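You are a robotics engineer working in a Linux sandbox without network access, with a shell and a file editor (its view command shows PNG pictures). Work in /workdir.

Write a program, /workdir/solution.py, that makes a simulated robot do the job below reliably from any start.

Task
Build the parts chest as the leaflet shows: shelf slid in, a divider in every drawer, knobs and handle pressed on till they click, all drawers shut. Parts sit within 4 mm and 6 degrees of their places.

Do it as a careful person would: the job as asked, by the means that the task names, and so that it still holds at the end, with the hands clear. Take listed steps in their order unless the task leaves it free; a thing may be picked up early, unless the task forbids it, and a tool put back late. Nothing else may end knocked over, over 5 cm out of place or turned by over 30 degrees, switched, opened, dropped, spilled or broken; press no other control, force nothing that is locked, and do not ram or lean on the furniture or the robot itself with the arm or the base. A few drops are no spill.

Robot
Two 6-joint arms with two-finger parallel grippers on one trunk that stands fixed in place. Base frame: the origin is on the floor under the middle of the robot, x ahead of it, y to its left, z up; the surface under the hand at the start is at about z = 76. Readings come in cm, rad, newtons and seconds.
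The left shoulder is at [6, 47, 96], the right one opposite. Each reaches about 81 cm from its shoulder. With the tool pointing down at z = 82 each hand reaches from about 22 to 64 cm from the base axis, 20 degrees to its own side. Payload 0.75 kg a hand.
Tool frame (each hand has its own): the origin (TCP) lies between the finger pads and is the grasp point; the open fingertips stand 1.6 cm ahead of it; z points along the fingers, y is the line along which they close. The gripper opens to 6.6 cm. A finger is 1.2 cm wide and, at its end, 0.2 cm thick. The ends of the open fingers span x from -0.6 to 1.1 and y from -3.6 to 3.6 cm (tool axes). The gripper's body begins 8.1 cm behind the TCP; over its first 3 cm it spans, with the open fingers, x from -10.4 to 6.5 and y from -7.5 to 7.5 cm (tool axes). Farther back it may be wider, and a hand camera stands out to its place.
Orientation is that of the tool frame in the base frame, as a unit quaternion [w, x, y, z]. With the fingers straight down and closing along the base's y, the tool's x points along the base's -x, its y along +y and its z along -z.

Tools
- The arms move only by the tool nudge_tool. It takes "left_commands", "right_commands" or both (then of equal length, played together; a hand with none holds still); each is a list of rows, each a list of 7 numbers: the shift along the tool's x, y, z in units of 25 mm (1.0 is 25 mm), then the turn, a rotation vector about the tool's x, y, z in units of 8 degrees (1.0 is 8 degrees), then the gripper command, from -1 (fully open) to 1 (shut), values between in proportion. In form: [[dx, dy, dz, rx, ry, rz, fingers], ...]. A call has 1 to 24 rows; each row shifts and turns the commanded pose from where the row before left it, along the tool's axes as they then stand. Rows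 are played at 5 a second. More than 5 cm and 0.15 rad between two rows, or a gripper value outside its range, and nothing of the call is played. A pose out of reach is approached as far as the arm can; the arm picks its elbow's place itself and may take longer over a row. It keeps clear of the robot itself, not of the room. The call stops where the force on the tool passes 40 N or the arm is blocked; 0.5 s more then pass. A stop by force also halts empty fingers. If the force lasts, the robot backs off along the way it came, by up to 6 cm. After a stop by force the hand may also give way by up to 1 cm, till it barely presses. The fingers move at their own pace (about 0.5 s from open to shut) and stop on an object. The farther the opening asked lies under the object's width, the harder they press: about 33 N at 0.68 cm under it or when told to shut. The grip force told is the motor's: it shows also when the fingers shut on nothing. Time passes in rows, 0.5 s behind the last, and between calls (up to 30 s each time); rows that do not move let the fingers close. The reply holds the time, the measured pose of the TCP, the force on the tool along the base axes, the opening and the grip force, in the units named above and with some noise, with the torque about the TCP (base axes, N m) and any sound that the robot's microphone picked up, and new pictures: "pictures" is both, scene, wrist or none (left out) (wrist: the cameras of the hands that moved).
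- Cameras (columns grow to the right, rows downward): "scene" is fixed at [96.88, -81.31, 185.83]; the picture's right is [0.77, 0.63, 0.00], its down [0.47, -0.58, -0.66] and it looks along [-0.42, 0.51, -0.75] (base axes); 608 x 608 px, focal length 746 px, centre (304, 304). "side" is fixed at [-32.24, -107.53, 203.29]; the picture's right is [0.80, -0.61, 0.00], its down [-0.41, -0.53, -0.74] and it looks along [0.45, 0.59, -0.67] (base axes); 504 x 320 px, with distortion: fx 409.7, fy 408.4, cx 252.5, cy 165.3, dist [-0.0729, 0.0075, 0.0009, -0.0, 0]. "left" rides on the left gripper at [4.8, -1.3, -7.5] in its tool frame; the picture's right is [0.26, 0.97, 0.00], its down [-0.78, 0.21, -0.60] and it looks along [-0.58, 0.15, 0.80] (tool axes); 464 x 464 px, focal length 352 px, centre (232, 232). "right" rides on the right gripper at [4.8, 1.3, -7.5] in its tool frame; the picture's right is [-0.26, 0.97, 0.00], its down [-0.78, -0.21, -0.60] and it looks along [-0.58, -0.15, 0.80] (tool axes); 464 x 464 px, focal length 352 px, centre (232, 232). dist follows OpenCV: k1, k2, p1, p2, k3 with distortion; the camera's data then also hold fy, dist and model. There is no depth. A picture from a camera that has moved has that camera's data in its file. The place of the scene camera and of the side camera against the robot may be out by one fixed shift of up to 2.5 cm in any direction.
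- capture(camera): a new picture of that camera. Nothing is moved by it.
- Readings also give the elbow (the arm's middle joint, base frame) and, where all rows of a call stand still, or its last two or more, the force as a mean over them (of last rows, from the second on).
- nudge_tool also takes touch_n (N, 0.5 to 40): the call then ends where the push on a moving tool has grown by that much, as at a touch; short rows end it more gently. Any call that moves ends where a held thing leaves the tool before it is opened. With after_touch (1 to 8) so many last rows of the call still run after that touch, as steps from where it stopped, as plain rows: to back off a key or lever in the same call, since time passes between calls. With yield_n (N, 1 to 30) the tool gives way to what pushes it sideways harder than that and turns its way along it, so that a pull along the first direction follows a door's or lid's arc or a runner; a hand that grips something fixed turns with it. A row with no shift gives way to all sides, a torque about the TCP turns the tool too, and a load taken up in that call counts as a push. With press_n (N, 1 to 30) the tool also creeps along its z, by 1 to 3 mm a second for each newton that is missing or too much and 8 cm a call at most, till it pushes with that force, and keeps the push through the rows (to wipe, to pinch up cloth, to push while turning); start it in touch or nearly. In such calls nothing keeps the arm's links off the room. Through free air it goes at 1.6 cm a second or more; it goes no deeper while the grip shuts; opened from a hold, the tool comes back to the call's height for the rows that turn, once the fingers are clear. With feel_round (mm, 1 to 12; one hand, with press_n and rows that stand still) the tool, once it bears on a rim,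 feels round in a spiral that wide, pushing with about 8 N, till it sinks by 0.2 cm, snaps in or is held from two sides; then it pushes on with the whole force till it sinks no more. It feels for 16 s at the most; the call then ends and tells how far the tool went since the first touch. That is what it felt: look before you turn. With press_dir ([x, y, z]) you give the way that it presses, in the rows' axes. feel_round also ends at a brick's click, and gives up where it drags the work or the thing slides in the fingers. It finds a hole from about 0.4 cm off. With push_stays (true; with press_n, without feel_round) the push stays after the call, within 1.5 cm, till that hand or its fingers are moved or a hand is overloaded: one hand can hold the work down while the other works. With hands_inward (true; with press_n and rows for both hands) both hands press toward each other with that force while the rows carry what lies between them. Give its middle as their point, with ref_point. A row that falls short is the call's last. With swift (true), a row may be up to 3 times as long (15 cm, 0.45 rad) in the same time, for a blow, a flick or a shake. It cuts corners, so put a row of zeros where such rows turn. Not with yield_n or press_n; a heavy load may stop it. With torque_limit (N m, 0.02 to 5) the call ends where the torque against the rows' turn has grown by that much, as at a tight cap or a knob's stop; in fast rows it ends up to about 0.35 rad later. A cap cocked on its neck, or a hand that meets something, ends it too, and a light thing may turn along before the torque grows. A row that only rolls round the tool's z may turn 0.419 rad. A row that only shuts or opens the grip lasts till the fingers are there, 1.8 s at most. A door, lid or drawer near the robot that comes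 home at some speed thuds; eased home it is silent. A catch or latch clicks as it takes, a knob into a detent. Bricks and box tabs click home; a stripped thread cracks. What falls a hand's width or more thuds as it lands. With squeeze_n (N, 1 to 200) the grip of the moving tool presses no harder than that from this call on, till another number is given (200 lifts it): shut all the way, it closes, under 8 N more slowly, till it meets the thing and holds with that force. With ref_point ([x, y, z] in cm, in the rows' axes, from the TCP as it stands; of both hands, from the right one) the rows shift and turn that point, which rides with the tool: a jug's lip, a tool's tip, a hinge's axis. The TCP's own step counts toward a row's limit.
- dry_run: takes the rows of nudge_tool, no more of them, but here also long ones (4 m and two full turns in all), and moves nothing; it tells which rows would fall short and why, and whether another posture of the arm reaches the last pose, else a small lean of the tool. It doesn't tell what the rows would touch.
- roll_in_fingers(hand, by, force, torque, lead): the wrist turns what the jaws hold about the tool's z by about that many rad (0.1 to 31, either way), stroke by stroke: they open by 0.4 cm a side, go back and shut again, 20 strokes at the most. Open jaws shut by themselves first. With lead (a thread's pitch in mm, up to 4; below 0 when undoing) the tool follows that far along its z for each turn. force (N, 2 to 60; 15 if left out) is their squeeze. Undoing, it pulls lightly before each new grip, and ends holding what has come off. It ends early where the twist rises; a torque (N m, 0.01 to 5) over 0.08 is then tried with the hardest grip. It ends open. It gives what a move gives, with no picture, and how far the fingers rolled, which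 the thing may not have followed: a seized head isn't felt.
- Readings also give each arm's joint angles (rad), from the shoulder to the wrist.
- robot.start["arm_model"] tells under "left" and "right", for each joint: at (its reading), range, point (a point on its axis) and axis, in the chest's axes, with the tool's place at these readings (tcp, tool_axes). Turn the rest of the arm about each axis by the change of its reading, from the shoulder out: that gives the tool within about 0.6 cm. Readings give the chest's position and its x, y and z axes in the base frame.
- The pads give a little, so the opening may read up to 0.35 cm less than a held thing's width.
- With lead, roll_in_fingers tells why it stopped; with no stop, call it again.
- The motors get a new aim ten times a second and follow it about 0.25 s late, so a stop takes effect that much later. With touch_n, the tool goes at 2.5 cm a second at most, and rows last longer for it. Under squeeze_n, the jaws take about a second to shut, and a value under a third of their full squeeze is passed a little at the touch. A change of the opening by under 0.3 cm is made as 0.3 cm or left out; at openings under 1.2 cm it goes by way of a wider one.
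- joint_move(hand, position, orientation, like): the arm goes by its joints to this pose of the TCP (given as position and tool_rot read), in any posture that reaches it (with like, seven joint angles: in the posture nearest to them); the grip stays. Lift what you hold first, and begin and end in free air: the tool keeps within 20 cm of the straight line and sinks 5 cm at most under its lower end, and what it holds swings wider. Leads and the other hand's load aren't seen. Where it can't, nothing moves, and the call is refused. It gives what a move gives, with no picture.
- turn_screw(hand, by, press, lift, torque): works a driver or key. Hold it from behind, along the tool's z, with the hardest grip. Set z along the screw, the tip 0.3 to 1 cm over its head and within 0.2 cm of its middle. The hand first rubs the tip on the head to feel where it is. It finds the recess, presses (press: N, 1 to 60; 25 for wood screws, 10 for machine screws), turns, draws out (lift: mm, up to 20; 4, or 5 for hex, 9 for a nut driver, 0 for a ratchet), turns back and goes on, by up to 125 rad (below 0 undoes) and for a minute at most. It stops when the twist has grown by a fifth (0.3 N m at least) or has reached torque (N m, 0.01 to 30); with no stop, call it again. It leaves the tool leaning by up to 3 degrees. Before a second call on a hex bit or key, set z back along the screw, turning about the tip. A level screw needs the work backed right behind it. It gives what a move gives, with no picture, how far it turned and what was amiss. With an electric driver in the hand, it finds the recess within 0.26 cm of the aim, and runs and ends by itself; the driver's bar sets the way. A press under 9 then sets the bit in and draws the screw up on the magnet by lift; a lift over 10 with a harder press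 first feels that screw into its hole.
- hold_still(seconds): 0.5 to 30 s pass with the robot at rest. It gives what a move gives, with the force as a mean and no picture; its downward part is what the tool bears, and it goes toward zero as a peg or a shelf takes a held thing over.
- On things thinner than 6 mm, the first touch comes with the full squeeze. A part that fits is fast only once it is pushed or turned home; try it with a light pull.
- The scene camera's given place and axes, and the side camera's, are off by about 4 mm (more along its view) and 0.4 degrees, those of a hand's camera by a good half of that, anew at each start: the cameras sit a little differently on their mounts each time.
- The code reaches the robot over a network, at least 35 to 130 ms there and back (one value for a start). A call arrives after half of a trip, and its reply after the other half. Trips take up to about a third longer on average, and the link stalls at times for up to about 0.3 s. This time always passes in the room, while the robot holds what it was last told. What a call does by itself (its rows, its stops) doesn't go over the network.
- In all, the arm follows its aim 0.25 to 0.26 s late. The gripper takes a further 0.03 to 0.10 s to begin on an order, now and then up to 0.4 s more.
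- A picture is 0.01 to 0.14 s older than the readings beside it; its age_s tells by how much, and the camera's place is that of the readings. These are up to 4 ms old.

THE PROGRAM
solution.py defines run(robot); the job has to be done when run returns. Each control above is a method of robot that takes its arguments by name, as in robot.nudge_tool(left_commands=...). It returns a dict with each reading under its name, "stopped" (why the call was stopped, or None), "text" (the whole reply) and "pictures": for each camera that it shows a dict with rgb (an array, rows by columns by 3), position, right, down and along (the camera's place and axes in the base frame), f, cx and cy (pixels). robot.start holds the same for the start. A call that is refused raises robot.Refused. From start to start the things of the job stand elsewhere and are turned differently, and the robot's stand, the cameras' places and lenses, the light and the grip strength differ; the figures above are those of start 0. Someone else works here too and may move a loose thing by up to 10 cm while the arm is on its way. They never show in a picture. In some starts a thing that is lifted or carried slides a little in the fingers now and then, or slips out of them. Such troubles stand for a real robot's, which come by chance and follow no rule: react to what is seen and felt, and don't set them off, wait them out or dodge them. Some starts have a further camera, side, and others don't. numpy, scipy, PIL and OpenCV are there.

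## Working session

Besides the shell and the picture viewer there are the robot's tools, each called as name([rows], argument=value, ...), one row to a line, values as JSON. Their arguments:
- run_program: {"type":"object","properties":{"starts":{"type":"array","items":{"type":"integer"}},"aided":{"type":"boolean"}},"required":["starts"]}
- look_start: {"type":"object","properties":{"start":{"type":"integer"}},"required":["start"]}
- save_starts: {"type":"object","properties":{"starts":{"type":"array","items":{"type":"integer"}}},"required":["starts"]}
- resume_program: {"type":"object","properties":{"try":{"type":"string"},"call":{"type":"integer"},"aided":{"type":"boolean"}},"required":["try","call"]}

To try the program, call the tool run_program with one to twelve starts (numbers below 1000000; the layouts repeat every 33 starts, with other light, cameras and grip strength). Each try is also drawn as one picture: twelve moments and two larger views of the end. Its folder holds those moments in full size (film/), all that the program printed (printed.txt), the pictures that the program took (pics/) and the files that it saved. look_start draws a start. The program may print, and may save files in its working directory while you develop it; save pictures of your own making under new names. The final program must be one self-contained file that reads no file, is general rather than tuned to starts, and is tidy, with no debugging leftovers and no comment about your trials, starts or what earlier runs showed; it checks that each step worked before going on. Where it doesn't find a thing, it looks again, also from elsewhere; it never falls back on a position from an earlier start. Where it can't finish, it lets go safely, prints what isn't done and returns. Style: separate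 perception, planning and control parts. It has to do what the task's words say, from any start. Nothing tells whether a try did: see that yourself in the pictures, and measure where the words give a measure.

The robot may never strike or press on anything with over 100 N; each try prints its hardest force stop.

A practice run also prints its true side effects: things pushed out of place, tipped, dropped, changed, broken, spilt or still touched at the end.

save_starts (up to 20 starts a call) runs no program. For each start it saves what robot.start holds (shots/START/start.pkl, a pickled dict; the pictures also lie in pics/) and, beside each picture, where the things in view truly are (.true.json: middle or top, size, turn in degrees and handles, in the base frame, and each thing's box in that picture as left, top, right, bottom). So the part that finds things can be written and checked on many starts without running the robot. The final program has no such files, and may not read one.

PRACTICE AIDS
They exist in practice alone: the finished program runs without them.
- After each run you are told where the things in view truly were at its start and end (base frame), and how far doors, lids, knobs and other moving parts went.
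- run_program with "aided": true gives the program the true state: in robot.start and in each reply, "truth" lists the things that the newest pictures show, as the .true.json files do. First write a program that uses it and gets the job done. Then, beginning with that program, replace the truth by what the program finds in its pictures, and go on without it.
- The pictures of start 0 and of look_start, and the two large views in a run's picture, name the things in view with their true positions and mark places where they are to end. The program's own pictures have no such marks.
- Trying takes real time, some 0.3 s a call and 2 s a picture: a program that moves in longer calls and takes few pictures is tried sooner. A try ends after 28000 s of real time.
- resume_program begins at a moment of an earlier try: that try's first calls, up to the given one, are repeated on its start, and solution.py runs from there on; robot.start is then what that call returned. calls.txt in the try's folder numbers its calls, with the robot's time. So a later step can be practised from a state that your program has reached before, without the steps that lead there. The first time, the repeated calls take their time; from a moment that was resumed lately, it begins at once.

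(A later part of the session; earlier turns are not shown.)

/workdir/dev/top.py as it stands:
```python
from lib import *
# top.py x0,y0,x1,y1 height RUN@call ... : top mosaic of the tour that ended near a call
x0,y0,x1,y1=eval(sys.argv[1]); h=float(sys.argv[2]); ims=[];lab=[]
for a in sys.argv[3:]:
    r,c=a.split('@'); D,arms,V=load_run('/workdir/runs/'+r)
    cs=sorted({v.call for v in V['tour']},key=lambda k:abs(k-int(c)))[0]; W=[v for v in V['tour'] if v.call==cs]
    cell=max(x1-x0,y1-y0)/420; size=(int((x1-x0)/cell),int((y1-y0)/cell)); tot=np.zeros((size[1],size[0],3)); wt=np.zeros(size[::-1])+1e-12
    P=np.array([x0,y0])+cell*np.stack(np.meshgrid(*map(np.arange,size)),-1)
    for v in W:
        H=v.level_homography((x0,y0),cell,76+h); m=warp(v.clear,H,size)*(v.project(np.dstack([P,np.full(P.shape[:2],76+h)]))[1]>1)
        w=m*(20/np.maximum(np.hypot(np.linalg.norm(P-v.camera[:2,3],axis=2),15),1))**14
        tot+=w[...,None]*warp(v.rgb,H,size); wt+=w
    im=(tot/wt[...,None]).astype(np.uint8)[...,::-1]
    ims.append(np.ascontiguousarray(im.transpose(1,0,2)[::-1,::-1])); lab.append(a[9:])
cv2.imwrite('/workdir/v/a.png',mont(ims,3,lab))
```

run_program(starts=[133,137,139,144,148,150,151,153,154,156], aided=true)

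```text
start 133: the program ran to its end; ended at 2828 s after 1725 calls; force stops 0; side effects: none; picture: runs/027_start133/film.png
truly, at the start (base frame, cm): chest case middle [57.3, -12.3, 81.3], turned -99.0 degrees; ribbed shelf middle [62.7, -42.6, 78.3], turned -92.0 degrees; small steel drawer middle [42.6, 19.8, 77.8], turned -96.0 degrees; drawer divider middle [53.0, -38.3, 78.4], turned -89.0 degrees; small steel drawer middle [43.7, 12.1, 77.8], turned -89.0 degrees; drawer divider middle [53.0, -41.5, 78.4], turned -89.0 degrees; small steel drawer middle [47.4, 3.2, 77.8], turned -74.0 degrees; drawer divider middle [53.1, -44.7, 78.4], turned -89.0 degrees; small steel drawer middle [56.8, 21.9, 77.8], turned -82.0 degrees; drawer divider middle [53.1, -47.9, 78.4], turned -89.0 degrees; small steel drawer middle [58.5, 12.3, 77.8], turned -88.0 degrees; drawer divider middle [53.2, -51.1, 78.4], turned -89.0 degrees; small steel drawer middle [59.2, 4.1, 77.8], turned -96.0 degrees; drawer divider middle [53.2, -54.3, 78.4], turned -89.0 degrees; red knob middle [48.4, -30.9, 76.8], turned -85.0 degrees; red knob middle [48.4, -21.3, 76.8], turned 179.0 degrees
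truly, at the end (base frame, cm): chest case middle [56.3, -5.0, 81.3], turned -129.0 degrees; ribbed shelf middle [56.4, -5.0, 82.2], turned -129.0 degrees; small steel drawer middle [59.9, -0.7, 79.2], turned -129.0 degrees; drawer divider middle [56.6, -5.1, 79.2], turned -39.0 degrees; small steel drawer middle [56.4, -5.0, 83.5], turned -129.0 degrees; drawer divider middle [53.1, -9.4, 83.5], turned -39.0 degrees; small steel drawer middle [52.8, -9.4, 79.2], turned -129.0 degrees; drawer divider middle [53.0, -9.6, 79.2], turned -40.0 degrees; small steel drawer middle [59.9, -0.6, 83.5], turned -129.0 degrees; drawer divider middle [60.1, -0.9, 79.2], turned -39.0 degrees; small steel drawer middle [52.8, -9.3, 83.5], turned -129.0 degrees; drawer divider middle [56.6, -5.2, 83.5], turned 141.0 degrees; small steel drawer middle [56.4, -4.9, 79.2], turned -129.0 degrees; drawer divider middle [60.1, -0.9, 83.5], turned -39.0 degrees; red knob middle [56.3, 2.2, 79.2], turned -129.0 degrees; red knob middle [49.2, -6.5, 79.2], turned -129.0 degrees
1725 calls 6 failures; left 0

start 137: the program ran to its end; ended at 1688 s after 1046 calls; force stops 0; side effects: none; picture: runs/027_start137/film.png
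truly, at the start (base frame, cm): chest case middle [54.6, -6.0, 81.3], turned -91.0 degrees; ribbed shelf middle [69.1, -32.5, 77.9], turned 59.0 degrees; small steel drawer middle [41.6, 28.9, 77.8], turned -92.0 degrees; drawer divider middle [52.3, -25.1, 78.4], turned -90.0 degrees; small steel drawer middle [47.6, 21.2, 77.8], turned -82.0 degrees; drawer divider middle [52.3, -28.3, 78.4], turned -90.0 degrees; small steel drawer middle [48.0, 13.4, 77.8], turned -84.0 degrees; drawer divider middle [52.3, -31.5, 78.4], turned -90.0 degrees; small steel drawer middle [62.5, 30.8, 77.8], turned -93.0 degrees; drawer divider middle [52.4, -34.7, 78.4], turned -90.0 degrees; small steel drawer middle [58.4, 21.4, 77.8], turned -92.0 degrees; drawer divider middle [52.4, -37.9, 78.4], turned -90.0 degrees; small steel drawer middle [59.3, 11.0, 77.8], turned -80.0 degrees; drawer divider middle [52.4, -41.1, 78.4], turned -90.0 degrees; red knob middle [51.1, 7.7, 76.9], turned 102.0 degrees; red knob middle [69.8, -48.9, 76.8], turned 134.0 degrees
truly, at the end (base frame, cm): chest case middle [54.6, -6.0, 81.3], turned -91.0 degrees; ribbed shelf middle [54.6, -5.8, 82.2], turned 89.0 degrees; small steel drawer middle [41.7, 25.7, 77.8], turned 118.0 degrees; drawer divider middle [41.9, 7.4, 77.8], turned -28.0 degrees; small steel drawer middle [43.9, 17.8, 77.8], turned -60.0 degrees; drawer divider middle [41.4, 25.6, 77.8], turned 28.0 degrees; small steel drawer middle [51.6, 31.9, 77.8], turned 0.0 degrees; drawer divider middle [41.9, 56.4, 77.8], turned 90.0 degrees; small steel drawer middle [41.6, 7.6, 77.8], turned -119.0 degrees; drawer divider middle [44.1, 18.0, 77.8], turned -150.0 degrees; small steel drawer middle [57.4, 23.7, 77.8], turned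 150.0 degrees; drawer divider middle [57.3, 23.5, 77.8], turned -120.0 degrees; small steel drawer middle [41.8, 56.1, 77.8], turned 0.0 degrees; drawer divider middle [51.6, 32.2, 77.8], turned 90.0 degrees; red knob middle [51.1, 7.7, 76.9], turned 102.0 degrees; red knob middle [41.8, 51.5, 77.8], turned 180.0 degrees
1046 calls 10 failures; left 10

start 139: the program ran to its end; ended at 2596 s after 1697 calls; force stops 0; side effects: none; picture: runs/027_start139/film.png
truly, at the start (base frame, cm): chest case middle [59.5, -7.4, 81.3], turned -85.0 degrees; ribbed shelf middle [54.7, -55.7, 76.7], turned 161.0 degrees; small steel drawer middle [44.6, 27.8, 77.8], turned -89.0 degrees; drawer divider middle [53.3, -30.9, 78.4], turned -90.0 degrees; small steel drawer middle [42.8, 17.8, 77.8], turned -84.0 degrees; drawer divider middle [53.3, -34.1, 78.4], turned -90.0 degrees; small steel drawer middle [47.7, 8.7, 77.8], turned -86.0 degrees; drawer divider middle [53.2, -37.3, 78.4], turned -90.0 degrees; small steel drawer middle [58.1, 28.1, 77.8], turned -80.0 degrees; drawer divider middle [53.2, -40.5, 78.4], turned -90.0 degrees; small steel drawer middle [54.4, 18.0, 77.8], turned -109.0 degrees; drawer divider middle [53.2, -43.7, 78.4], turned -90.0 degrees; small steel drawer middle [58.8, 6.5, 77.8], turned -100.0 degrees; drawer divider middle [53.2, -46.9, 78.4], turned -90.0 degrees; red knob middle [57.5, -21.3, 76.8], turned -164.0 degrees; red knob middle [38.8, -1.7, 76.9], turned -155.0 degrees
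truly, at the end (base frame, cm): chest case middle [44.2, 10.0, 81.3], turned -74.0 degrees; ribbed shelf middle [44.2, 10.1, 82.2], turned 106.0 degrees; small steel drawer middle [42.8, 15.4, 83.5], turned -74.0 degrees; drawer divider middle [44.5, 10.2, 83.5], turned 15.0 degrees; small steel drawer middle [45.7, 4.7, 83.5], turned -74.0 degrees; drawer divider middle [43.0, 15.4, 79.2], turned 15.0 degrees; small steel drawer middle [44.2, 10.0, 79.2], turned -74.0 degrees; drawer divider middle [43.0, 15.4, 83.5], turned -164.0 degrees; small steel drawer middle [42.7, 15.4, 79.2], turned -74.0 degrees; drawer divider middle [46.0, 4.7, 79.2], turned 15.0 degrees; small steel drawer middle [45.7, 4.6, 79.2], turned -75.0 degrees; drawer divider middle [44.6, 10.1, 79.2], turned 16.0 degrees; small steel drawer middle [44.2, 10.1, 83.5], turned -74.0 degrees; red knob middle [41.3, 3.5, 83.5], turned 106.0 degrees; red knob middle [38.3, 14.1, 79.2], turned 106.0 degrees; red knob middle [38.3, 14.2, 83.5], turned 106.0 degrees
1697 calls 2 failures; left 0

start 144: the program ran to its end; ended at 2171 s after 1446 calls; force stops 0; side effects: none; picture: runs/027_start144/film.png
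truly, at the start (base frame, cm): chest case middle [53.9, -5.8, 81.3], turned -123.0 degrees; ribbed shelf middle [64.4, -42.1, 78.3], turned 89.0 degrees; small steel drawer middle [47.1, 28.9, 77.8], turned -92.0 degrees; drawer divider middle [53.0, -26.8, 78.4], turned -88.0 degrees; small steel drawer middle [47.2, 21.5, 77.8], turned -91.0 degrees; drawer divider middle [53.1, -30.0, 78.4], turned -88.0 degrees; small steel drawer middle [46.5, 9.7, 77.8], turned -72.0 degrees; drawer divider middle [53.2, -33.2, 78.4], turned -88.0 degrees; small steel drawer middle [66.7, 33.1, 77.8], turned -77.0 degrees; drawer divider middle [53.3, -36.4, 78.4], turned -88.0 degrees; small steel drawer middle [58.9, 20.6, 77.8], turned -92.0 degrees; drawer divider middle [53.4, -39.6, 78.4], turned -88.0 degrees; small steel drawer middle [58.8, 13.1, 77.8], turned -88.0 degrees; drawer divider middle [53.5, -42.8, 78.4], turned -88.0 degrees; red knob middle [36.5, -45.5, 76.8], turned 109.0 degrees; red knob middle [46.6, -50.7, 76.8], turned 89.0 degrees
truly, at the end (base frame, cm): chest case middle [59.8, -3.6, 81.3], turned -115.0 degrees; ribbed shelf middle [59.7, -3.7, 82.2], turned 65.0 degrees; small steel drawer middle [57.4, -8.7, 83.5], turned -115.0 degrees; drawer divider middle [62.5, 1.3, 83.5], turned -26.0 degrees; small steel drawer middle [59.8, -3.6, 83.5], turned -115.0 degrees; drawer divider middle [60.1, -3.7, 79.2], turned -26.0 degrees; small steel drawer middle [62.1, 1.5, 79.2], turned -115.0 degrees; drawer divider middle [57.7, -8.7, 79.2], turned -26.0 degrees; small steel drawer middle [62.2, 1.5, 83.5], turned -115.0 degrees; drawer divider middle [57.6, -8.7, 83.5], turned -25.0 degrees; small steel drawer middle [57.4, -8.6, 79.2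], turned -116.0 degrees; drawer divider middle [60.1, -3.8, 83.5], turned 154.0 degrees; small steel drawer middle [59.8, -3.5, 79.2], turned -115.0 degrees; drawer divider middle [62.5, 1.4, 79.2], turned 155.0 degrees; red knob middle [55.6, -1.6, 83.5], turned -115.0 degrees; red knob middle [58.0, 3.5, 83.5], turned 65.0 degrees
1446 calls 0 failures; left 0

start 148: the program ran to its end; ended at 2715 s after 1553 calls; force stops 0; side effects: none; picture: runs/027_start148/film.png
truly, at the start (base frame, cm): chest case middle [55.6, 2.2, 81.3], turned -103.0 degrees; ribbed shelf middle [72.1, -19.8, 77.9], turned 174.0 degrees; small steel drawer middle [43.2, 41.4, 77.8], turned -72.0 degrees; drawer divider middle [54.8, -13.8, 78.4], turned -95.0 degrees; small steel drawer middle [45.9, 32.7, 77.8], turned -89.0 degrees; drawer divider middle [54.5, -17.0, 78.4], turned -95.0 degrees; small steel drawer middle [46.2, 23.4, 77.8], turned -88.0 degrees; drawer divider middle [54.2, -20.1, 78.4], turned -95.0 degrees; small steel drawer middle [67.4, 43.4, 77.8], turned -92.0 degrees; drawer divider middle [53.9, -23.3, 78.4], turned -95.0 degrees; small steel drawer middle [57.2, 35.0, 77.8], turned -100.0 degrees; drawer divider middle [53.6, -26.5, 78.4], turned -95.0 degrees; small steel drawer middle [57.4, 19.4, 77.8], turned -96.0 degrees; drawer divider middle [53.3, -29.7, 78.4], turned -95.0 degrees; red knob middle [56.4, -40.1, 76.8], turned -102.0 degrees; red knob middle [45.7, 1.6, 76.9], turned -56.0 degrees
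truly, at the end (base frame, cm): chest case middle [56.0, -1.5, 81.3], turned -117.0 degrees; ribbed shelf middle [56.0, -1.4, 82.2], turned 63.0 degrees; small steel drawer middle [38.9, 56.4, 77.8], turned 1.0 degrees; small steel drawer middle [43.2, 32.3, 77.8], turned 120.0 degrees; drawer divider middle [46.8, 54.8, 77.8], turned -59.0 degrees; small steel drawer middle [43.3, 22.4, 77.8], turned 121.0 degrees; drawer divider middle [54.9, 37.0, 77.8], turned 91.0 degrees; small steel drawer middle [47.0, 54.6, 77.8], turned 30.0 degrees; drawer divider middle [42.9, 32.1, 77.8], turned 30.0 degrees; small steel drawer middle [55.0, 36.7, 77.8], turned 1.0 degrees; drawer divider middle [53.7, -6.6, 79.2], turned 152.0 degrees; small steel drawer middle [53.5, -6.5, 79.2], turned -117.0 degrees; drawer divider middle [43.1, 22.2, 77.8], turned 31.0 degrees; red knob middle [49.3, 50.6, 77.8], turned 30.0 degrees; red knob middle [39.0, 51.8, 77.8], turned 1.0 degrees; red knob middle [47.1, 34.7, 77.8], turned 120.0 degrees
1553 calls 9 failures; left 7

start 150: the program ran to its end; ended at 2117 s after 954 calls; force stops 3, the hardest at 49 N; side effects: none; picture: runs/027_start150/film.png
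truly, at the start (base frame, cm): chest case middle [50.7, 6.1, 81.3], turned 94.0 degrees; ribbed shelf middle [68.1, -33.1, 77.9], turned 93.0 degrees; small steel drawer middle [45.3, 44.3, 77.8], turned -102.0 degrees; drawer divider middle [52.6, -13.8, 78.4], turned -88.0 degrees; small steel drawer middle [42.1, 34.2, 77.8], turned -86.0 degrees; drawer divider middle [52.7, -17.0, 78.4], turned -88.0 degrees; small steel drawer middle [41.8, 21.1, 77.8], turned -75.0 degrees; drawer divider middle [52.8, -20.2, 78.4], turned -88.0 degrees; small steel drawer middle [70.9, 42.3, 77.8], turned -114.0 degrees; drawer divider middle [52.9, -23.4, 78.4], turned -88.0 degrees; small steel drawer middle [56.5, 29.8, 77.8], turned -89.0 degrees; drawer divider middle [53.0, -26.6, 78.4], turned -88.0 degrees; small steel drawer middle [52.5, 19.6, 77.8], turned -92.0 degrees; drawer divider middle [53.2, -29.8, 78.4], turned -88.0 degrees; red knob middle [58.6, 6.8, 76.8], turned -81.0 degrees; red knob middle [48.9, -39.3, 76.9], turned 4.0 degrees
truly, at the end (base frame, cm): chest case middle [51.6, 4.1, 81.3], turned -91.0 degrees; ribbed shelf middle [51.7, 4.0, 82.2], turned 89.0 degrees; small steel drawer middle [45.4, 36.2, 77.8], turned -1.0 degrees; drawer divider middle [41.3, 24.0, 77.8], turned -150.0 degrees; small steel drawer middle [56.6, 23.1, 77.8], turned -46.0 degrees; drawer divider middle [52.8, -17.8, 78.4], turned -90.0 degrees; small steel drawer middle [41.5, 24.1, 77.8], turned 120.0 degrees; drawer divider middle [45.4, 36.5, 77.8], turned -90.0 degrees; small steel drawer middle [70.9, 42.3, 77.8], turned -114.0 degrees; drawer divider middle [63.7, 27.6, 77.8], turned -60.0 degrees; small steel drawer middle [55.1, 35.9, 77.8],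 turned -149.0 degrees; drawer divider middle [56.8, 23.3, 77.8], turned -136.0 degrees; small steel drawer middle [63.8, 27.3, 77.8], turned 30.0 degrees; drawer divider middle [55.3, 35.6, 77.8], turned -59.0 degrees; red knob middle [58.6, 6.8, 76.8], turned -81.0 degrees; red knob middle [48.9, -39.3, 76.9], turned 4.0 degrees
954 calls 11 failures; left 15

start 151: the program ran to its end; ended at 3066 s after 1866 calls; force stops 1, the hardest at 40 N; side effects: none; picture: runs/027_start151/film.png
truly, at the start (base frame, cm): chest case middle [56.3, 4.3, 81.3], turned -114.0 degrees; ribbed shelf middle [70.8, -24.7, 77.8], turned 138.0 degrees; small steel drawer middle [42.2, 43.3, 77.8], turned -88.0 degrees; drawer divider middle [54.7, -12.7, 78.4], turned -98.0 degrees; small steel drawer middle [47.1, 31.4, 77.8], turned -97.0 degrees; drawer divider middle [54.2, -15.9, 78.4], turned -98.0 degrees; small steel drawer middle [41.8, 16.2, 77.8], turned -76.0 degrees; drawer divider middle [53.8, -19.1, 78.4], turned -98.0 degrees; small steel drawer middle [53.3, 40.2, 77.8], turned -85.0 degrees; drawer divider middle [53.3, -22.2, 78.4], turned -98.0 degrees; small steel drawer middle [58.9, 30.8, 77.8], turned -80.0 degrees; drawer divider middle [52.9, -25.4, 78.4], turned -98.0 degrees; small steel drawer middle [55.1, 20.1, 77.8], turned -87.0 degrees; drawer divider middle [52.4, -28.6, 78.4], turned -98.0 degrees; red knob middle [46.2, -45.2, 76.8], turned -89.0 degrees; red knob middle [37.8, -24.5, 76.8], turned -127.0 degrees
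truly, at the end (base frame, cm): chest case middle [52.6, 8.7, 81.3], turned -89.0 degrees; ribbed shelf middle [52.6, 8.6, 82.2], turned 91.0 degrees; small steel drawer middle [52.7, 3.1, 83.5], turned -89.0 degrees; drawer divider middle [52.8, 14.3, 83.5], turned 1.0 degrees; small steel drawer middle [52.6, 8.6, 79.2], turned -89.0 degrees; drawer divider middle [53.0, 3.2, 83.5], turned -179.0 degrees; small steel drawer middle [52.6, 8.6, 83.5], turned -89.0 degrees; drawer divider middle [52.8, 14.4, 79.2], turned 1.0 degrees; small steel drawer middle [52.5, 14.3, 79.2], turned -89.0 degrees; drawer divider middle [53.0, 3.2, 79.2], turned 180.0 degrees; small steel drawer middle [52.7, 3.1, 79.2], turned -89.0 degrees; drawer divider middle [53.0, 8.6, 79.2], turned -179.0 degrees; small steel drawer middle [52.5, 14.3, 83.5], turned -89.0 degrees; drawer divider middle [53.0, 8.5, 83.5], turned -179.0 degrees; red knob middle [47.9, 14.2, 79.2], turned 91.0 degrees; red knob middle [48.0, 8.5, 79.2], turned 91.0 degrees
1866 calls 6 failures; left 0

start 153: the program ran to its end; ended at 3030 s after 1555 calls; force stops 0; side effects: chest knob3 on the floor; chest cradle on the floor; chest cradle was pushed out of place; picture: runs/027_start153/film.png
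truly, at the start (base frame, cm): chest case middle [59.7, 8.1, 81.3], turned -10.0 degrees; ribbed shelf middle [76.9, -28.9, 77.7], turned -111.0 degrees; small steel drawer middle [51.3, 38.2, 77.8], turned -83.0 degrees; drawer divider middle [55.3, -18.8, 78.4], turned -75.0 degrees; small steel drawer middle [53.1, 29.4, 77.8], turned -93.0 degrees; drawer divider middle [56.1, -21.9, 78.4], turned -75.0 degrees; small steel drawer middle [47.4, 19.4, 77.8], turned -110.0 degrees; drawer divider middle [56.9, -24.9, 78.4], turned -75.0 degrees; small steel drawer middle [63.2, 37.8, 77.8], turned -70.0 degrees; drawer divider middle [57.8, -28.0, 78.4], turned -75.0 degrees; small steel drawer middle [64.8, 28.0, 77.8], turned -96.0 degrees; drawer divider middle [58.6, -31.1, 78.4], turned -75.0 degrees; small steel drawer middle [62.4, 19.3, 77.8], turned -78.0 degrees; drawer divider middle [59.5, -34.2, 78.4], turned -75.0 degrees; red knob middle [54.1, -8.3, 76.8], turned 164.0 degrees; red knob middle [59.5, -3.9, 76.8], turned -110.0 degrees
truly, at the end (base frame, cm): chest case middle [57.1, 5.6, 81.3], turned -16.0 degrees; ribbed shelf middle [57.1, 5.7, 82.2], turned -16.0 degrees; small steel drawer middle [49.1, 31.8, 77.8], turned 1.0 degrees; drawer divider middle [64.8, 16.4, 77.8], turned 121.0 degrees; small steel drawer middle [49.2, 58.1, 77.8], turned 30.0 degrees; drawer divider middle [59.2, 40.2, 77.8], turned 90.0 degrees; small steel drawer middle [49.1, 17.8, 77.8], turned 119.0 degrees; drawer divider middle [48.8, 43.3, 77.8], turned -119.0 degrees; small steel drawer middle [48.9, 43.6, 77.8], turned 151.0 degrees; drawer divider middle [49.1, 32.1, 77.8], turned -89.0 degrees; small steel drawer middle [59.1, 39.9, 77.8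], turned 0.0 degrees; drawer divider middle [49.1, 58.4, 77.8], turned 120.0 degrees; small steel drawer middle [65.0, 16.2, 77.8], turned 30.0 degrees; drawer divider middle [48.9, 17.6, 77.8], turned 29.0 degrees; red knob middle [59.1, 35.3, 77.8], turned 0.0 degrees; red knob middle [51.5, 54.1, 77.8], turned -150.0 degrees
1555 calls 10 failures; left 9

start 154: the program ran to its end; ended at 2384 s after 1632 calls; force stops 0; side effects: none; picture: runs/027_start154/film.png
truly, at the start (base frame, cm): chest case middle [55.6, -6.9, 81.3], turned 5.0 degrees; ribbed shelf middle [67.4, -56.3, 78.0], turned 84.0 degrees; small steel drawer middle [42.1, 23.0, 77.8], turned -67.0 degrees; drawer divider middle [51.5, -30.8, 78.4], turned -91.0 degrees; small steel drawer middle [42.6, 9.9, 77.8], turned -89.0 degrees; drawer divider middle [51.4, -34.0, 78.4], turned -91.0 degrees; small steel drawer middle [45.1, 2.8, 77.8], turned -93.0 degrees; drawer divider middle [51.4, -37.2, 78.4], turned -91.0 degrees; small steel drawer middle [65.7, 23.0, 77.8], turned -67.0 degrees; drawer divider middle [51.3, -40.4, 78.4], turned -91.0 degrees; small steel drawer middle [63.9, 10.7, 77.8], turned -87.0 degrees; drawer divider middle [51.3, -43.6, 78.4], turned -91.0 degrees; small steel drawer middle [60.8, 3.1, 77.8], turned -94.0 degrees; drawer divider middle [51.2, -46.8, 78.4], turned -91.0 degrees; red knob middle [58.9, -59.5, 76.8], turned 80.0 degrees; red knob middle [42.3, -60.0, 76.9], turned -48.0 degrees
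truly, at the end (base frame, cm): chest case middle [46.2, 3.8, 81.3], turned -84.0 degrees; ribbed shelf middle [46.3, 3.8, 82.2], turned 96.0 degrees; small steel drawer middle [46.8, -1.7, 83.5], turned -85.0 degrees; drawer divider middle [46.6, 3.7, 83.5], turned 5.0 degrees; small steel drawer middle [46.2, 3.9, 79.2], turned -84.0 degrees; drawer divider middle [46.0, 9.2, 83.5], turned 5.0 degrees; small steel drawer middle [46.8, -1.8, 79.2], turned -85.0 degrees; drawer divider middle [45.9, 9.5, 79.2], turned 6.0 degrees; small steel drawer middle [45.6, 9.4, 79.2], turned -84.0 degrees; drawer divider middle [47.1, -1.8, 79.2], turned 5.0 degrees; small steel drawer middle [46.3, 3.7, 83.5], turned -84.0 degrees; drawer divider middle [46.5, 3.9, 79.2], turned 6.0 degrees; small steel drawer middle [45.7, 9.3, 83.5], turned -84.0 degrees; drawer divider middle [47.1, -1.7, 83.5], turned 6.0 degrees; red knob middle [41.7, 3.3, 83.5], turned -84.0 degrees; red knob middle [42.2, -2.2, 83.5], turned -85.0 degrees
1632 calls 1 failures; left 0

start 156: the program ran to its end; ended at 2381 s after 1547 calls; force stops 0; side effects: none; picture: runs/027_start156/film.png
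truly, at the start (base frame, cm): chest case middle [52.6, -14.3, 81.3], turned 92.0 degrees; ribbed shelf middle [72.5, -44.1, 77.8], turned 144.0 degrees; small steel drawer middle [44.7, 22.7, 77.8], turned -54.0 degrees; drawer divider middle [54.1, -32.7, 78.4], turned -98.0 degrees; small steel drawer middle [43.0, 12.1, 77.8], turned -97.0 degrees; drawer divider middle [53.6, -35.9, 78.4], turned -98.0 degrees; small steel drawer middle [47.2, 0.2, 77.8], turned -101.0 degrees; drawer divider middle [53.2, -39.1, 78.4], turned -98.0 degrees; small steel drawer middle [59.4, 23.6, 77.8], turned -118.0 degrees; drawer divider middle [52.7, -42.2, 78.4], turned -98.0 degrees; small steel drawer middle [57.1, 12.5, 77.8], turned -71.0 degrees; drawer divider middle [52.3, -45.4, 78.4], turned -98.0 degrees; small steel drawer middle [58.3, 2.7, 77.8], turned -79.0 degrees; drawer divider middle [51.9, -48.6, 78.4], turned -98.0 degrees; red knob middle [54.2, -59.3, 76.8], turned 102.0 degrees; red knob middle [36.8, -53.2, 76.8], turned 172.0 degrees
truly, at the end (base frame, cm): chest case middle [56.0, -3.4, 81.3], turned -120.0 degrees; ribbed shelf middle [56.0, -3.4, 82.2], turned 60.0 degrees; small steel drawer middle [56.1, -3.3, 83.5], turned -120.0 degrees; drawer divider middle [59.1, 1.4, 83.5], turned -30.0 degrees; small steel drawer middle [56.1, -3.4, 79.2], turned -120.0 degrees; drawer divider middle [56.3, -3.5, 83.5], turned 150.0 degrees; small steel drawer middle [53.2, -8.2, 83.5], turned -120.0 degrees; drawer divider middle [53.5, -8.4, 79.2], turned -31.0 degrees; small steel drawer middle [58.9, 1.5, 83.5], turned -120.0 degrees; drawer divider middle [59.0, 1.4, 79.2], turned -29.0 degrees; small steel drawer middle [58.7, 1.5,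 79.2], turned -119.0 degrees; drawer divider middle [56.3, -3.5, 79.2], turned -30.0 degrees; small steel drawer middle [53.2, -8.3, 79.2], turned -120.0 degrees; drawer divider middle [53.5, -8.3, 83.5], turned -30.0 degrees; red knob middle [52.1, -1.0, 83.5], turned -120.0 degrees; red knob middle [54.7, 3.7, 79.2], turned 61.0 degrees
1547 calls 1 failures; left 0
```

```bash
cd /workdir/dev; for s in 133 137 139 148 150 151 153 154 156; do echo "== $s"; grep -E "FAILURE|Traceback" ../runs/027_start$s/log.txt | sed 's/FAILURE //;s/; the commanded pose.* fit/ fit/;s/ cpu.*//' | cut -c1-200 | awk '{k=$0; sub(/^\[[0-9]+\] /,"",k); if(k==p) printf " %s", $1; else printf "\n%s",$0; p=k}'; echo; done
```

```text
== 133

[721] the drawer is not where it was fit_knob>take>close_on>measure
[1506] no handle is found fit_handle>loose
[1531] no way to bring the handle where it is needed fit_handle>fetch>shift>make_room>plan_room [1555] [1579] [1603]
== 137

[161] the drawer is not where it was fit_divider>shift>carry>take>close_on>measure
[336] the drawer has slid in the fingers fit_divider>store_drawers>shift>carry>take>check_hold
[526] no clear path for the left hand fit_divider>shift>carry>take>close_on>travel_and_look>travel>go>plan_path>plan_path
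[1028] no clear path for the left hand fit_knob>shift>carry>put>travel_and_look>travel>go>plan_path>plan_path
[1030] no clear path for the left hand regroup>put_down>put>travel_and_look>travel>go>plan_path>plan_path [1032] [1034] [1036] [1038] [1040]
== 139

[323] the drawer has slid in the fingers fit_divider>shift>carry>take>check_hold
[1059] the knob does not go in fit_knob>attempts
== 148

[87] the right hand cannot reach [49.7  1.6 84.3] fit_shelf>slide_in>move>bear>rows_along>joints_for
[544] no clear path for the right hand fit_divider>store_drawers>shift>carry>take>close_on>travel_and_look>travel>park>go>plan_path>plan_path
[1406] no way to bring the case where it is needed fit_drawer>make_room_at>make_room>plan_room [1431] [1455] [1479] [1503] [1527] [1551]
== 150

[563] stopped in row 6 (left hand): the held thing left the tool fit_divider>shift>carry>put>travel_and_look>travel>go>follow>follow>run
[613] stopped in row 1 (left hand): the force on the tool passed its limit at 48 N (the readings are from after the stop); the commanded pose is now the measured one set_upright>shift>carry>take>close
[644] stopped in row 1 (left hand): the force on the tool passed its limit at 44 N (the readings are from after the stop); the commanded pose is now the measured one set_upright>shift>carry>take>close
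[675] stopped in row 1 (left hand): the force on the tool passed its limit at 49 N (the readings are from after the stop); the commanded pose is now the measured one set_upright>shift>carry>take>close
[807] no way to bring the drawer where it is needed fit_divider>shift>make_room>plan_room [832] [856] [880] [904] [928] [952]
== 151

[714] the drawer has slid in the fingers fit_knob>take>check_hold
[1123] out of reach fit_knob>take>close_on>travel_and_look>travel>go>follow>follow>run [1173] [1222]
[1498] the drawer has slid in the fingers fit_drawer>fetch>take>check_hold
[1583] stopped in row 5 (left hand): the held thing left the tool fit_drawer>slide_in>travel>go>follow>follow>run
== 153

[649] the knob is not where it was fit_knob>fetch>take>close_on>measure
[832] the drawer has slid in the fingers fit_knob>take>check_hold [965]
[1320] no knob is found fit_knob>loose [1352] [1383] [1438] [1470] [1501] [1552]
== 154

[196] the shelf does not go in fit_shelf>slide_in>enter>attempts
== 156

[627] the knob is not where it was fit_knob>fetch>take>close_on>measure
```

```bash
cd /workdir/dev; cat lg.sh; W=150 ./lg.sh 027_start153 0 700 0 | head -70
```

```text
#!/bin/bash
# lg.sh RUN [from to [level]]  level 0: steps, 1: +takes, 2: +details, 3: all
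case ${4:-1} in
0) P='FAILURE\|NOPATH\|MAKE\|Trace\|Error';;
1) P='FAILURE\|NOPATH\|MAKE\|Trace\|Error\|TAKE\|PUT\|=====\|PUSH HOME\|peek';;
2) P='FAILURE\|NOPATH\|MAKE\|Trace\|Error\|TAKE\|PUT\|=====\|PUSH\|ENTERED\|seated\|measure\|hold \|found\|SLID\|DOWN\|closed\|FACING\|MEET';;
*) P='.';;
esac
cat /workdir/runs/$1/log.txt | awk -v a=${2:-0} -v b=${3:-99999} '{n=substr($1,2)+0; if(n>=a&&n<=b)print}' | grep "$P" | sed -E 's/(\.[0-9]{2})[0-9]+/\1/g;s/  */ /g;s/\[ /[/g;s/ \]/]/g;s/-?0\.( |\])/0\1/g;s/ None$//;s/===== /= /;s/^\[([0-9]+)\]/\1/' | cut -c1-${W:-140}
22 MAKE WAY knob
649 FAILURE the knob is not where it was fit_knob>fetch>take>close_on>measure cpu56 w752
```

View /workdir/runs/027_start153/film.png

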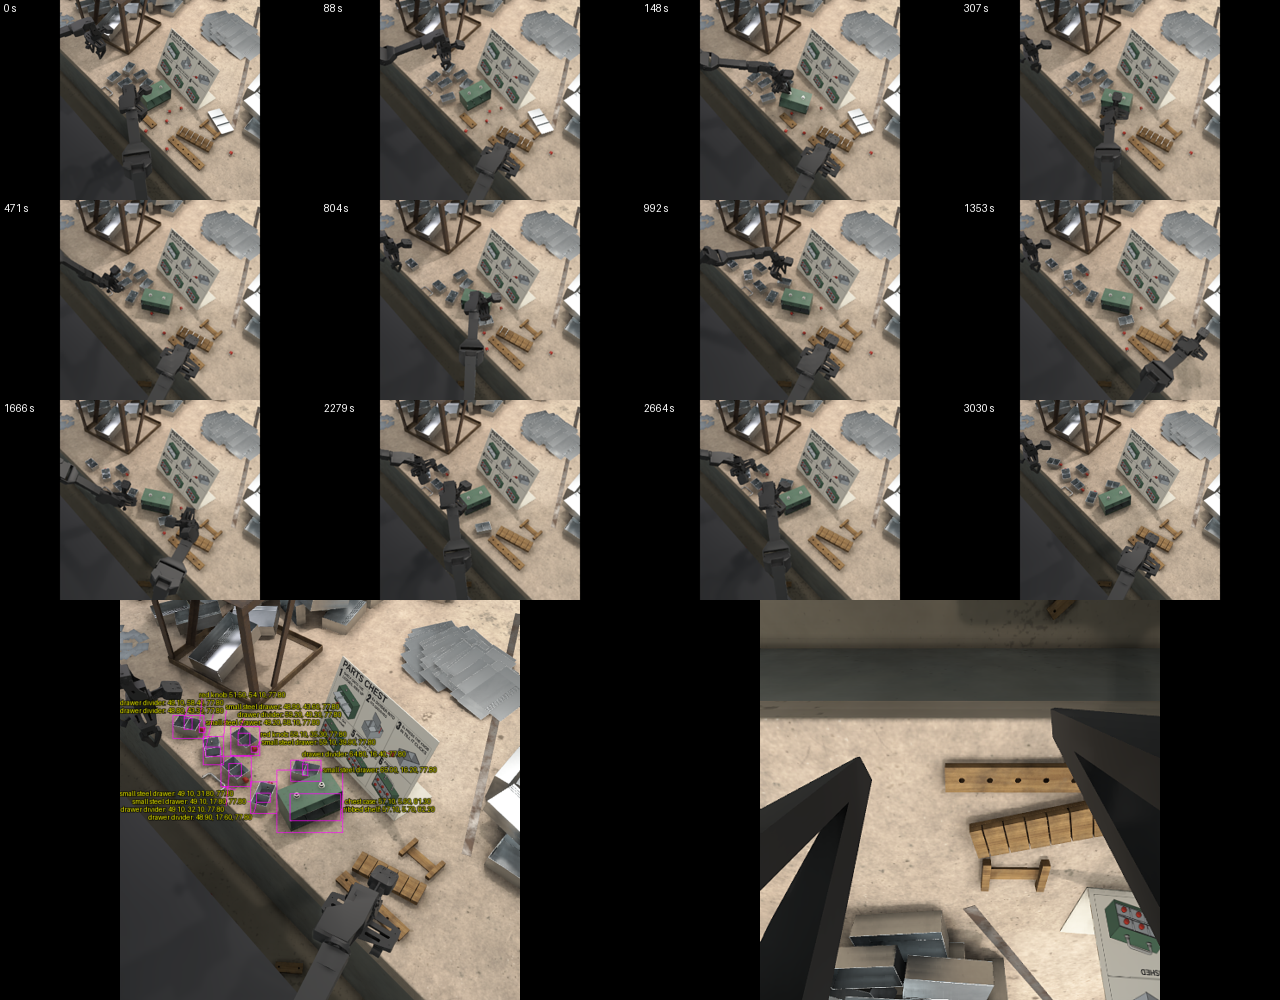

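```bash
cd /workdir/dev; grep -E "found (short|case|knob)" ../runs/027_start153/log.txt | head -9 | cut -c1-100; W=150 ./lg.sh 027_start153 22 190 1; ls ../runs/027_start153/film; cat t_calls.py | head -20; grep -n "" ../runs/027_start153/calls.txt | sed -n '70p;90p;110p;130p;150p' | cut -c1-100
```

```text
[20] found case [58.8   8.36 76.   80.71  0.  ] None
[20] found short strip [45.65  0.17 76.    0.44  0.  ] None
[20] found knob [41.02 -4.   76.8  12.57  0.  ] None
[20] found knob [ 58.44  -3.5   76.8  144.03   0.  ] None
[20] found knob [ 53.26  -8.45  76.8  -92.81   0.  ] None
[20] found knob [  65.25   -7.82   76.8  -121.82    0.  ] None
[20] found knob [  40.92  -20.94   76.8  -119.99    0.  ] None
[20] found knob [  64.02  -45.09   76.8  -173.8     0.  ] None
[128] found knob [50.75  2.55 76.8  46.55  0.  ] [-10.86  -3.05   0.     0.     0.   139.36]
22 = fitting a shelf cpu10 w65
22 MAKE WAY knob
22 TAKE knob right [-0.45 -0.26 -0.28] 270 40 0.0 [58.44 -3.5 76.8 144.03 0]
36 PUT knob [46.1 -12. 76.8 180 0]
44 TAKE case left [0 4. 10.19] 270.0 35 0.0 [58.8 8.36 76. 80.71 0]
59 PUT case [56.1 4. 76. 30 0]
68 TAKE shelf right [-2.7 -2.79 0.86] 0 40 16 [76.15 -28.68 76.78 -21.15 7.31]
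130 = pushing a shelf home cpu23 w207
130 PUSH HOME shelf right 0 36 0.0 1.28
137 PUSH HOME shelf right 0 36 0.0 1.34
138 = fitting a divider cpu23 w215
138 TAKE drawer left [0 0 1.4] 0 0 0.0 [46.37 19.64 76. -20.2 0]
151 PUT drawer [48.1 20 76. -150 0]
158 TAKE drawer left [2.6 0 1.4] 180 42 0.0 [48.06 20.14 76. -149.59 0]
167 PUT drawer [52.1 -8. 76. 150 0]
175 TAKE divider right [0 0 2.1] -90 15 0.0 [58.73 -33.95 76.8 105.4 0]
00_0s.png
01_88s.png
02_148s.png
03_307s.png
04_471s.png
05_804s.png
06_992s.png
07_1353s.png
08_1666s.png
09_2279s.png
10_2664s.png
11_3030s.png
from lib import *
D=pickle.load(open(sorted(glob.glob('/workdir/runs/'+sys.argv[1]+'*'))[0]+'/dump.pkl','rb'))
for i in eval('np.r_['+sys.argv[2]+']'):
    if i>len(D['calls']): break
    n,kw,r=D['calls'][i-1]
    for s in SIDES:
        if s+'_commands' in kw: print(i,s[0],len(kw[s+'_commands']),r['clock'],r[s+'_position'],r[s+'_opening'],r[s+'_gripper_force'],r[s+'_wrist_force'],r['stopped'] or '',[l[:60] for l in r['text'].splitlines() if 'heard' in l] or '')
70:70 162.0 s nudge_tool
90:90 189.9 s nudge_tool
110:110 224.4 s nudge_tool
130:130 300.2 s nudge_tool
150:150 331.7 s nudge_tool
```

```bash
cd /workdir/dev; W=170 ./lg.sh 027_start153 44 130 2 | grep -v "^.. measure shelf" | head -30;  python3 t_calls.py 027_start153 78:108 | cut -c1-120
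```

```text
44 measure knob [45.98 -11.9 76.82 177.68 0.01] [0.05 -0.02 0.02 0 0.01 -2.77] 0.96 38
44 TAKE case left [0 4. 10.19] 270.0 35 0.0 [58.8 8.36 76. 80.71 0]
46 measure case [58.95 8.37 75.92 80.76 0.09] [0.03 -0.15 -0.08 -0.07 0.06 0.05] 0.91 58
51 measure case [58.9 8.36 75.94 80.69 0.18] [-0.02 0.05 -0.06 0.02 0.18 -0.07] 0.94 49
55 closed 1.36
59 PUT case [56.1 4. 76. 30 0]
68 measure case [56.44 4.07 75.94 32.04 0.26] [0.1 0.13 -0.06 0.1 0.24 1.82] 0.92 55
68 TAKE shelf right [-2.7 -2.79 0.86] 0 40 16 [76.15 -28.68 76.78 -21.15 7.31]
79 closed 0.24
83 hold shelf [0.27 0.02 0.29 -0.27 -1.83 0.14] 0.78 32 1
99 ENTERED 0.88 of 0.9 [0.13 0.03]
101 SLID [-2.45 -0.09 0.08] -2.56
128 found knob [50.75 2.55 76.8 46.55 0] [-10.86 -3.05 0 0 0 139.36]
130 = pushing a shelf home cpu23 w207
130 PUSH HOME shelf right 0 36 0.0 1.28
78 r 1 169.2 [72.72, -30.98, 79.94] 1.99 0.0 [-12.9, -3.8, 1.5]  
79 r 1 170.2 [72.93, -31.17, 80.24] 0.24 33.0 [-4.3, -2.1, 4.7]  
80 r 4 171.6 [72.65, -31.48, 81.74] 0.1 33.2 [3.6, 0.8, -5.1]  
81 r 1 172.5 [72.82, -31.15, 82.32] 0.1 33.4 [2.1, 0.4, -4.8]  
82 r 1 173.2 [73.07, -31.12, 82.93] 0.1 32.5 [0.9, -0.5, -4.7]  
83 r 1 174.0 [73.08, -31.11, 82.96] 0.1 33.2 [5.2, 2.1, -4.6]  
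84 r 3 175.8 [73.06, -30.07, 83.65] 0.1 33.7 [-15.4, -5.4, 1.4]  
85 r 24 181.2 [41.18, -32.27, 83.47] 0.1 33.3 [3.3, 4.1, -4.8]  
86 r 12 184.2 [46.99, -6.2, 85.05] 0.1 33.2 [-5.1, -6.1, -0.2]  
87 r 2 185.2 [47.12, -5.86, 84.73] 0.1 33.0 [-3.6, -5.7, 2.6]  
88 r 2 186.2 [47.07, -5.79, 84.66] 0.1 33.3 [-4.8, -3.7, 1.6]  
89 l 11 189.1 [40.52, 8.16, 87.06] 6.54 0.0 [-2.2, 4.8, 1.6]  
90 l 1 189.9 [40.53, 8.14, 87.08] 6.54 0.0 [-3.3, 5.8, 1.9]  
90 r 1 189.9 [47.11, -5.8, 84.65] 0.1 32.8 [-4.0, -3.0, 0.3]  
91 r 3 191.4 [48.2, -5.53, 84.44] 0.1 33.5 [-6.2, -5.8, 1.6]  
92 r 1 192.2 [48.11, -5.43, 84.45] 0.1 32.9 [-0.4, 0.3, -3.4]  
93 r 1 193.0 [48.24, -5.48, 84.47] 0.1 32.7 [1.3, 1.4, -2.1]  
94 r 1 193.8 [48.25, -5.49, 84.49] 0.1 32.9 [-0.3, -0.1, -4.5]  
95 l 1 194.6 [40.56, 8.06, 87.13] 6.54 0.0 [-2.8, 4.6, 1.1]  
95 r 1 194.6 [48.26, -5.48, 84.51] 0.1 32.9 [0.3, 0.2, -3.2]  
96 r 1 195.8 [48.56, -5.18, 84.54] 0.1 32.9 [-4.7, -6.0, 1.6]  
97 r 1 196.6 [48.63, -5.2, 84.48] 0.1 33.3 [-4.4, -5.2, 0.8]  
98 r 5 198.2 [49.61, -4.47, 84.55] 0.1 33.5 [-7.6, -5.4, 1.5]  
99 l 1 199.0 [40.59, 7.99, 87.11] 6.54 0.0 [-0.7, 2.7, 2.2]  
99 r 1 199.0 [49.62, -4.47, 84.55] 0.1 33.0 [-6.1, -6.1, 0.6]  
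100 r 8 201.4 [54.17, -1.69, 84.32] 0.1 33.1 [-8.7, -6.7, 0.7]  
101 l 1 202.2 [40.58, 7.96, 87.11] 6.54 0.0 [-1.6, 3.1, 0.4]  
101 r 1 202.2 [54.18, -1.68, 84.32] 0.1 32.7 [-8.8, -6.6, 1.0]  
102 r 1 203.5 [54.29, -1.8, 84.31] 1.99 0.1 [-7.4, -8.0, 1.7]  
103 r 2 204.5 [54.15, -1.72, 84.94] 1.99 0.1 [6.8, 5.3, -2.6]  
104 r 3 205.7 [51.64, -3.27, 87.33] 1.99 0.0 [8.7, 7.2, -2.7]  
105 r 2 206.7 [51.59, -3.36, 87.28] 1.99 0.1 [-3.4, -3.7, 0.8]  
106 l 2 207.7 [40.63, 7.77, 87.82] 6.54 0.1 [4.0, -7.1, -2.8]  
107 r 14 211.1 [30.45, -37.73, 104.44] 1.99 0.0 [4.9, 2.3, 2.6]  
```

```bash
cd /workdir/dev; cat kv.py | head -30; python3 top.py 30,-20,70,20 1.5 027_start153@20 027_start153@128
```

```text
from lib import *
# kv.py run cols size half sel(tag@calls) : crops about the (last) placed thing
D,arms,V=load_run('/workdir/runs/'+sys.argv[1]); ims=[];lab=[]
for a in sys.argv[5:]:
    t,c=a.split('@'); name=None
    if '/' in c: c,name=c.split('/')
    C=list(eval('np.r_['+c+']'))
    for tag,k,pl in D['fits']:
        v=V[tag][k]
        if tag in t.split(',') and v.call in C and (name is None or any(n==name for n,_ in pl)):
            pl=[(SHAPES[n],f) for n,f in pl]; s,F=[p for p in pl if p[0].name==name][-1] if name else pl[0]
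            ims.append(crop(v,apply(F,s.middle),float(sys.argv[4]),int(sys.argv[3]),pl,.7,[q for q in pl if q[0].opaque])); lab.append(f'{tag}{v.call}{v.arm.side[0]}')
cv2.imwrite('/workdir/v/a.png',mont(ims,int(sys.argv[2]),lab))
```

View /workdir/v/a.png

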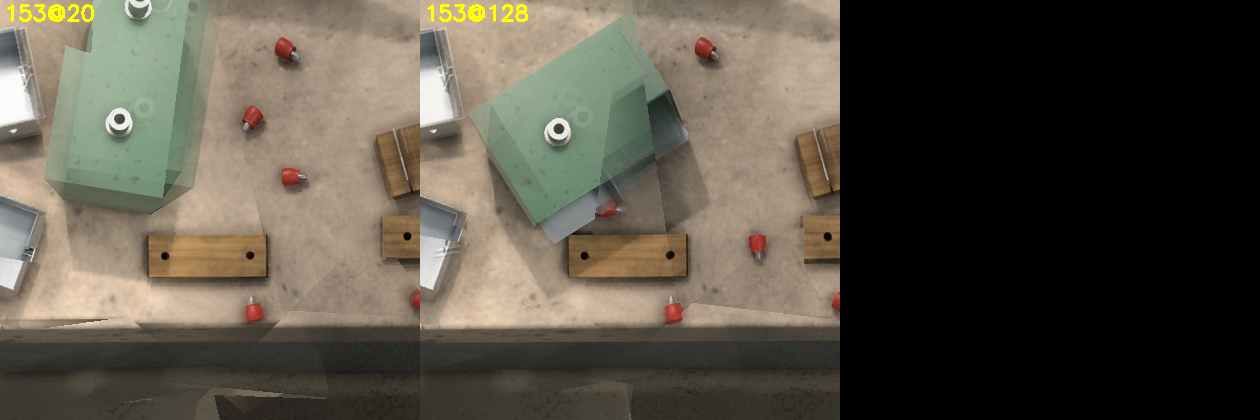

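```bash
cd /workdir/dev; W=170 ./lg.sh 027_start153 130 240 2 | grep -E "TAKE|PUT|hold|seated|push" | head -24;  python3 t_calls.py 027_start153 131:138,165:175 | cut -c1-120; python3 kv.py 027_start153 5 250 16 m,h,o,w@131:215:1/drawer; python3 - <<'E'
import cv2
im=cv2.imread('/workdir/v/a.png'); print(im.shape); cv2.imwrite('/workdir/v/a.png',im[250:750])
E
```

```text
130 = pushing a shelf home cpu23 w207
131 seated shelf [-2.51 -0.11 0.13 0 0 -0.04] 0.9 52 [-2.35 -0.1 0.02]
138 seated shelf [0.02 -0.04 0.04 0 0 0.14] 0.92 53 [-0.05 0 0.02]
138 TAKE drawer left [0 0 1.4] 0 0 0.0 [46.37 19.64 76. -20.2 0]
151 hold drawer [-0.03 0.03 0.02 0.04 0.16 -0.12] 0.86 60 1
151 PUT drawer [48.1 20 76. -150 0]
154 hold drawer [0 0.02 0 0.33 -0.04 0.08] 0.88 60 1
158 TAKE drawer left [2.6 0 1.4] 180 42 0.0 [48.06 20.14 76. -149.59 0]
167 hold drawer [-0.24 0.04 0 0.28 0 -0.3] 0.86 69 1
167 PUT drawer [52.1 -8. 76. 150 0]
171 hold drawer [0.13 -0.06 0.05 -0.09 0.15 0.36] 0.91 69 1
175 TAKE divider right [0 0 2.1] -90 15 0.0 [58.73 -33.95 76.8 105.4 0]
186 hold divider [0.03 -0.42 0.05 -0.98 -0.08 -0.44] 0.93 15 1
213 seated divider [0.01 -0.03 0.52 0 0 0.43] 0.88 22 [-0.13 0.1 0.08]
213 = pushing a divider home cpu28 w292
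215 seated divider [-0.19 -0.08 -0.16 0 0 0.1] 0.91 24 [-0.13 0.1 0.08]
215 TAKE drawer left [2.6 0 1.4] 180 42 0.0 [52.14 -7.88 76. 150.51 0.12]
226 hold drawer [0.06 -0.28 0.39 1.23 -5.75 2.92] 0.73 65 1
226 PUT drawer [48.1 18. 76. -150 0]
231 hold drawer [0 0.04 0.37 0.26 1.91 0.01] 0.69 65 1
235 TAKE drawer left [-2.6 0 2.4] 0 42 0.0 [52.03 29.67 76. -2.75 0]
131 r 15 303.9 [49.13, -3.49, 85.39] 6.61 0.1 [-4.8, -6.3, 2.1]  
132 r 1 305.1 [49.29, -3.45, 85.52] 0.0 25.6 [-1.6, -2.9, 2.7]  
133 r 3 306.3 [51.72, -2.72, 82.75] 0.0 25.7 [-6.3, -6.4, 2.0]  
134 r 1 307.1 [51.9, -2.65, 82.93] 0.0 25.7 [3.0, 3.3, -1.6]  
135 r 1 308.1 [51.91, -2.85, 82.84] 0.0 25.4 [4.2, 4.2, -2.0]  
136 r 8 310.3 [54.66, -1.12, 82.7] 0.0 26.0 [-10.5, -9.2, 1.6]  
137 r 6 312.1 [50.17, -4.0, 85.86] 0.0 25.6 [7.0, 6.5, -2.7]  
165 l 1 358.8 [45.26, 17.04, 78.6] 5.08 33.3 [-0.7, -2.0, 1.5]  
166 l 3 360.0 [45.29, 17.07, 80.48] 5.08 33.2 [2.6, -3.9, -4.7]  
167 l 1 360.8 [45.29, 17.07, 80.5] 5.08 33.7 [4.1, -3.3, -5.1]  
168 l 2 362.2 [45.21, 17.1, 80.52] 5.08 33.4 [-2.2, 3.1, 1.4]  
169 l 18 366.4 [48.71, -7.15, 81.21] 5.08 32.3 [-7.6, 10.2, 2.8]  
170 l 1 367.2 [48.68, -7.33, 81.29] 5.08 32.6 [-3.5, 7.4, 3.2]  
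171 l 3 368.4 [48.74, -7.54, 81.31] 5.08 32.8 [-1.8, 3.0, 1.7]  
172 l 3 369.6 [48.57, -7.37, 79.38] 5.08 33.1 [-5.5, 8.9, 3.0]  
173 l 2 370.6 [48.7, -7.69, 79.33] 5.08 33.2 [-6.7, 10.1, 3.7]  
174 l 1 371.4 [48.61, -7.67, 79.16] 6.19 0.0 [-6.7, 8.6, 3.9]  
(1000, 1250, 3)
```

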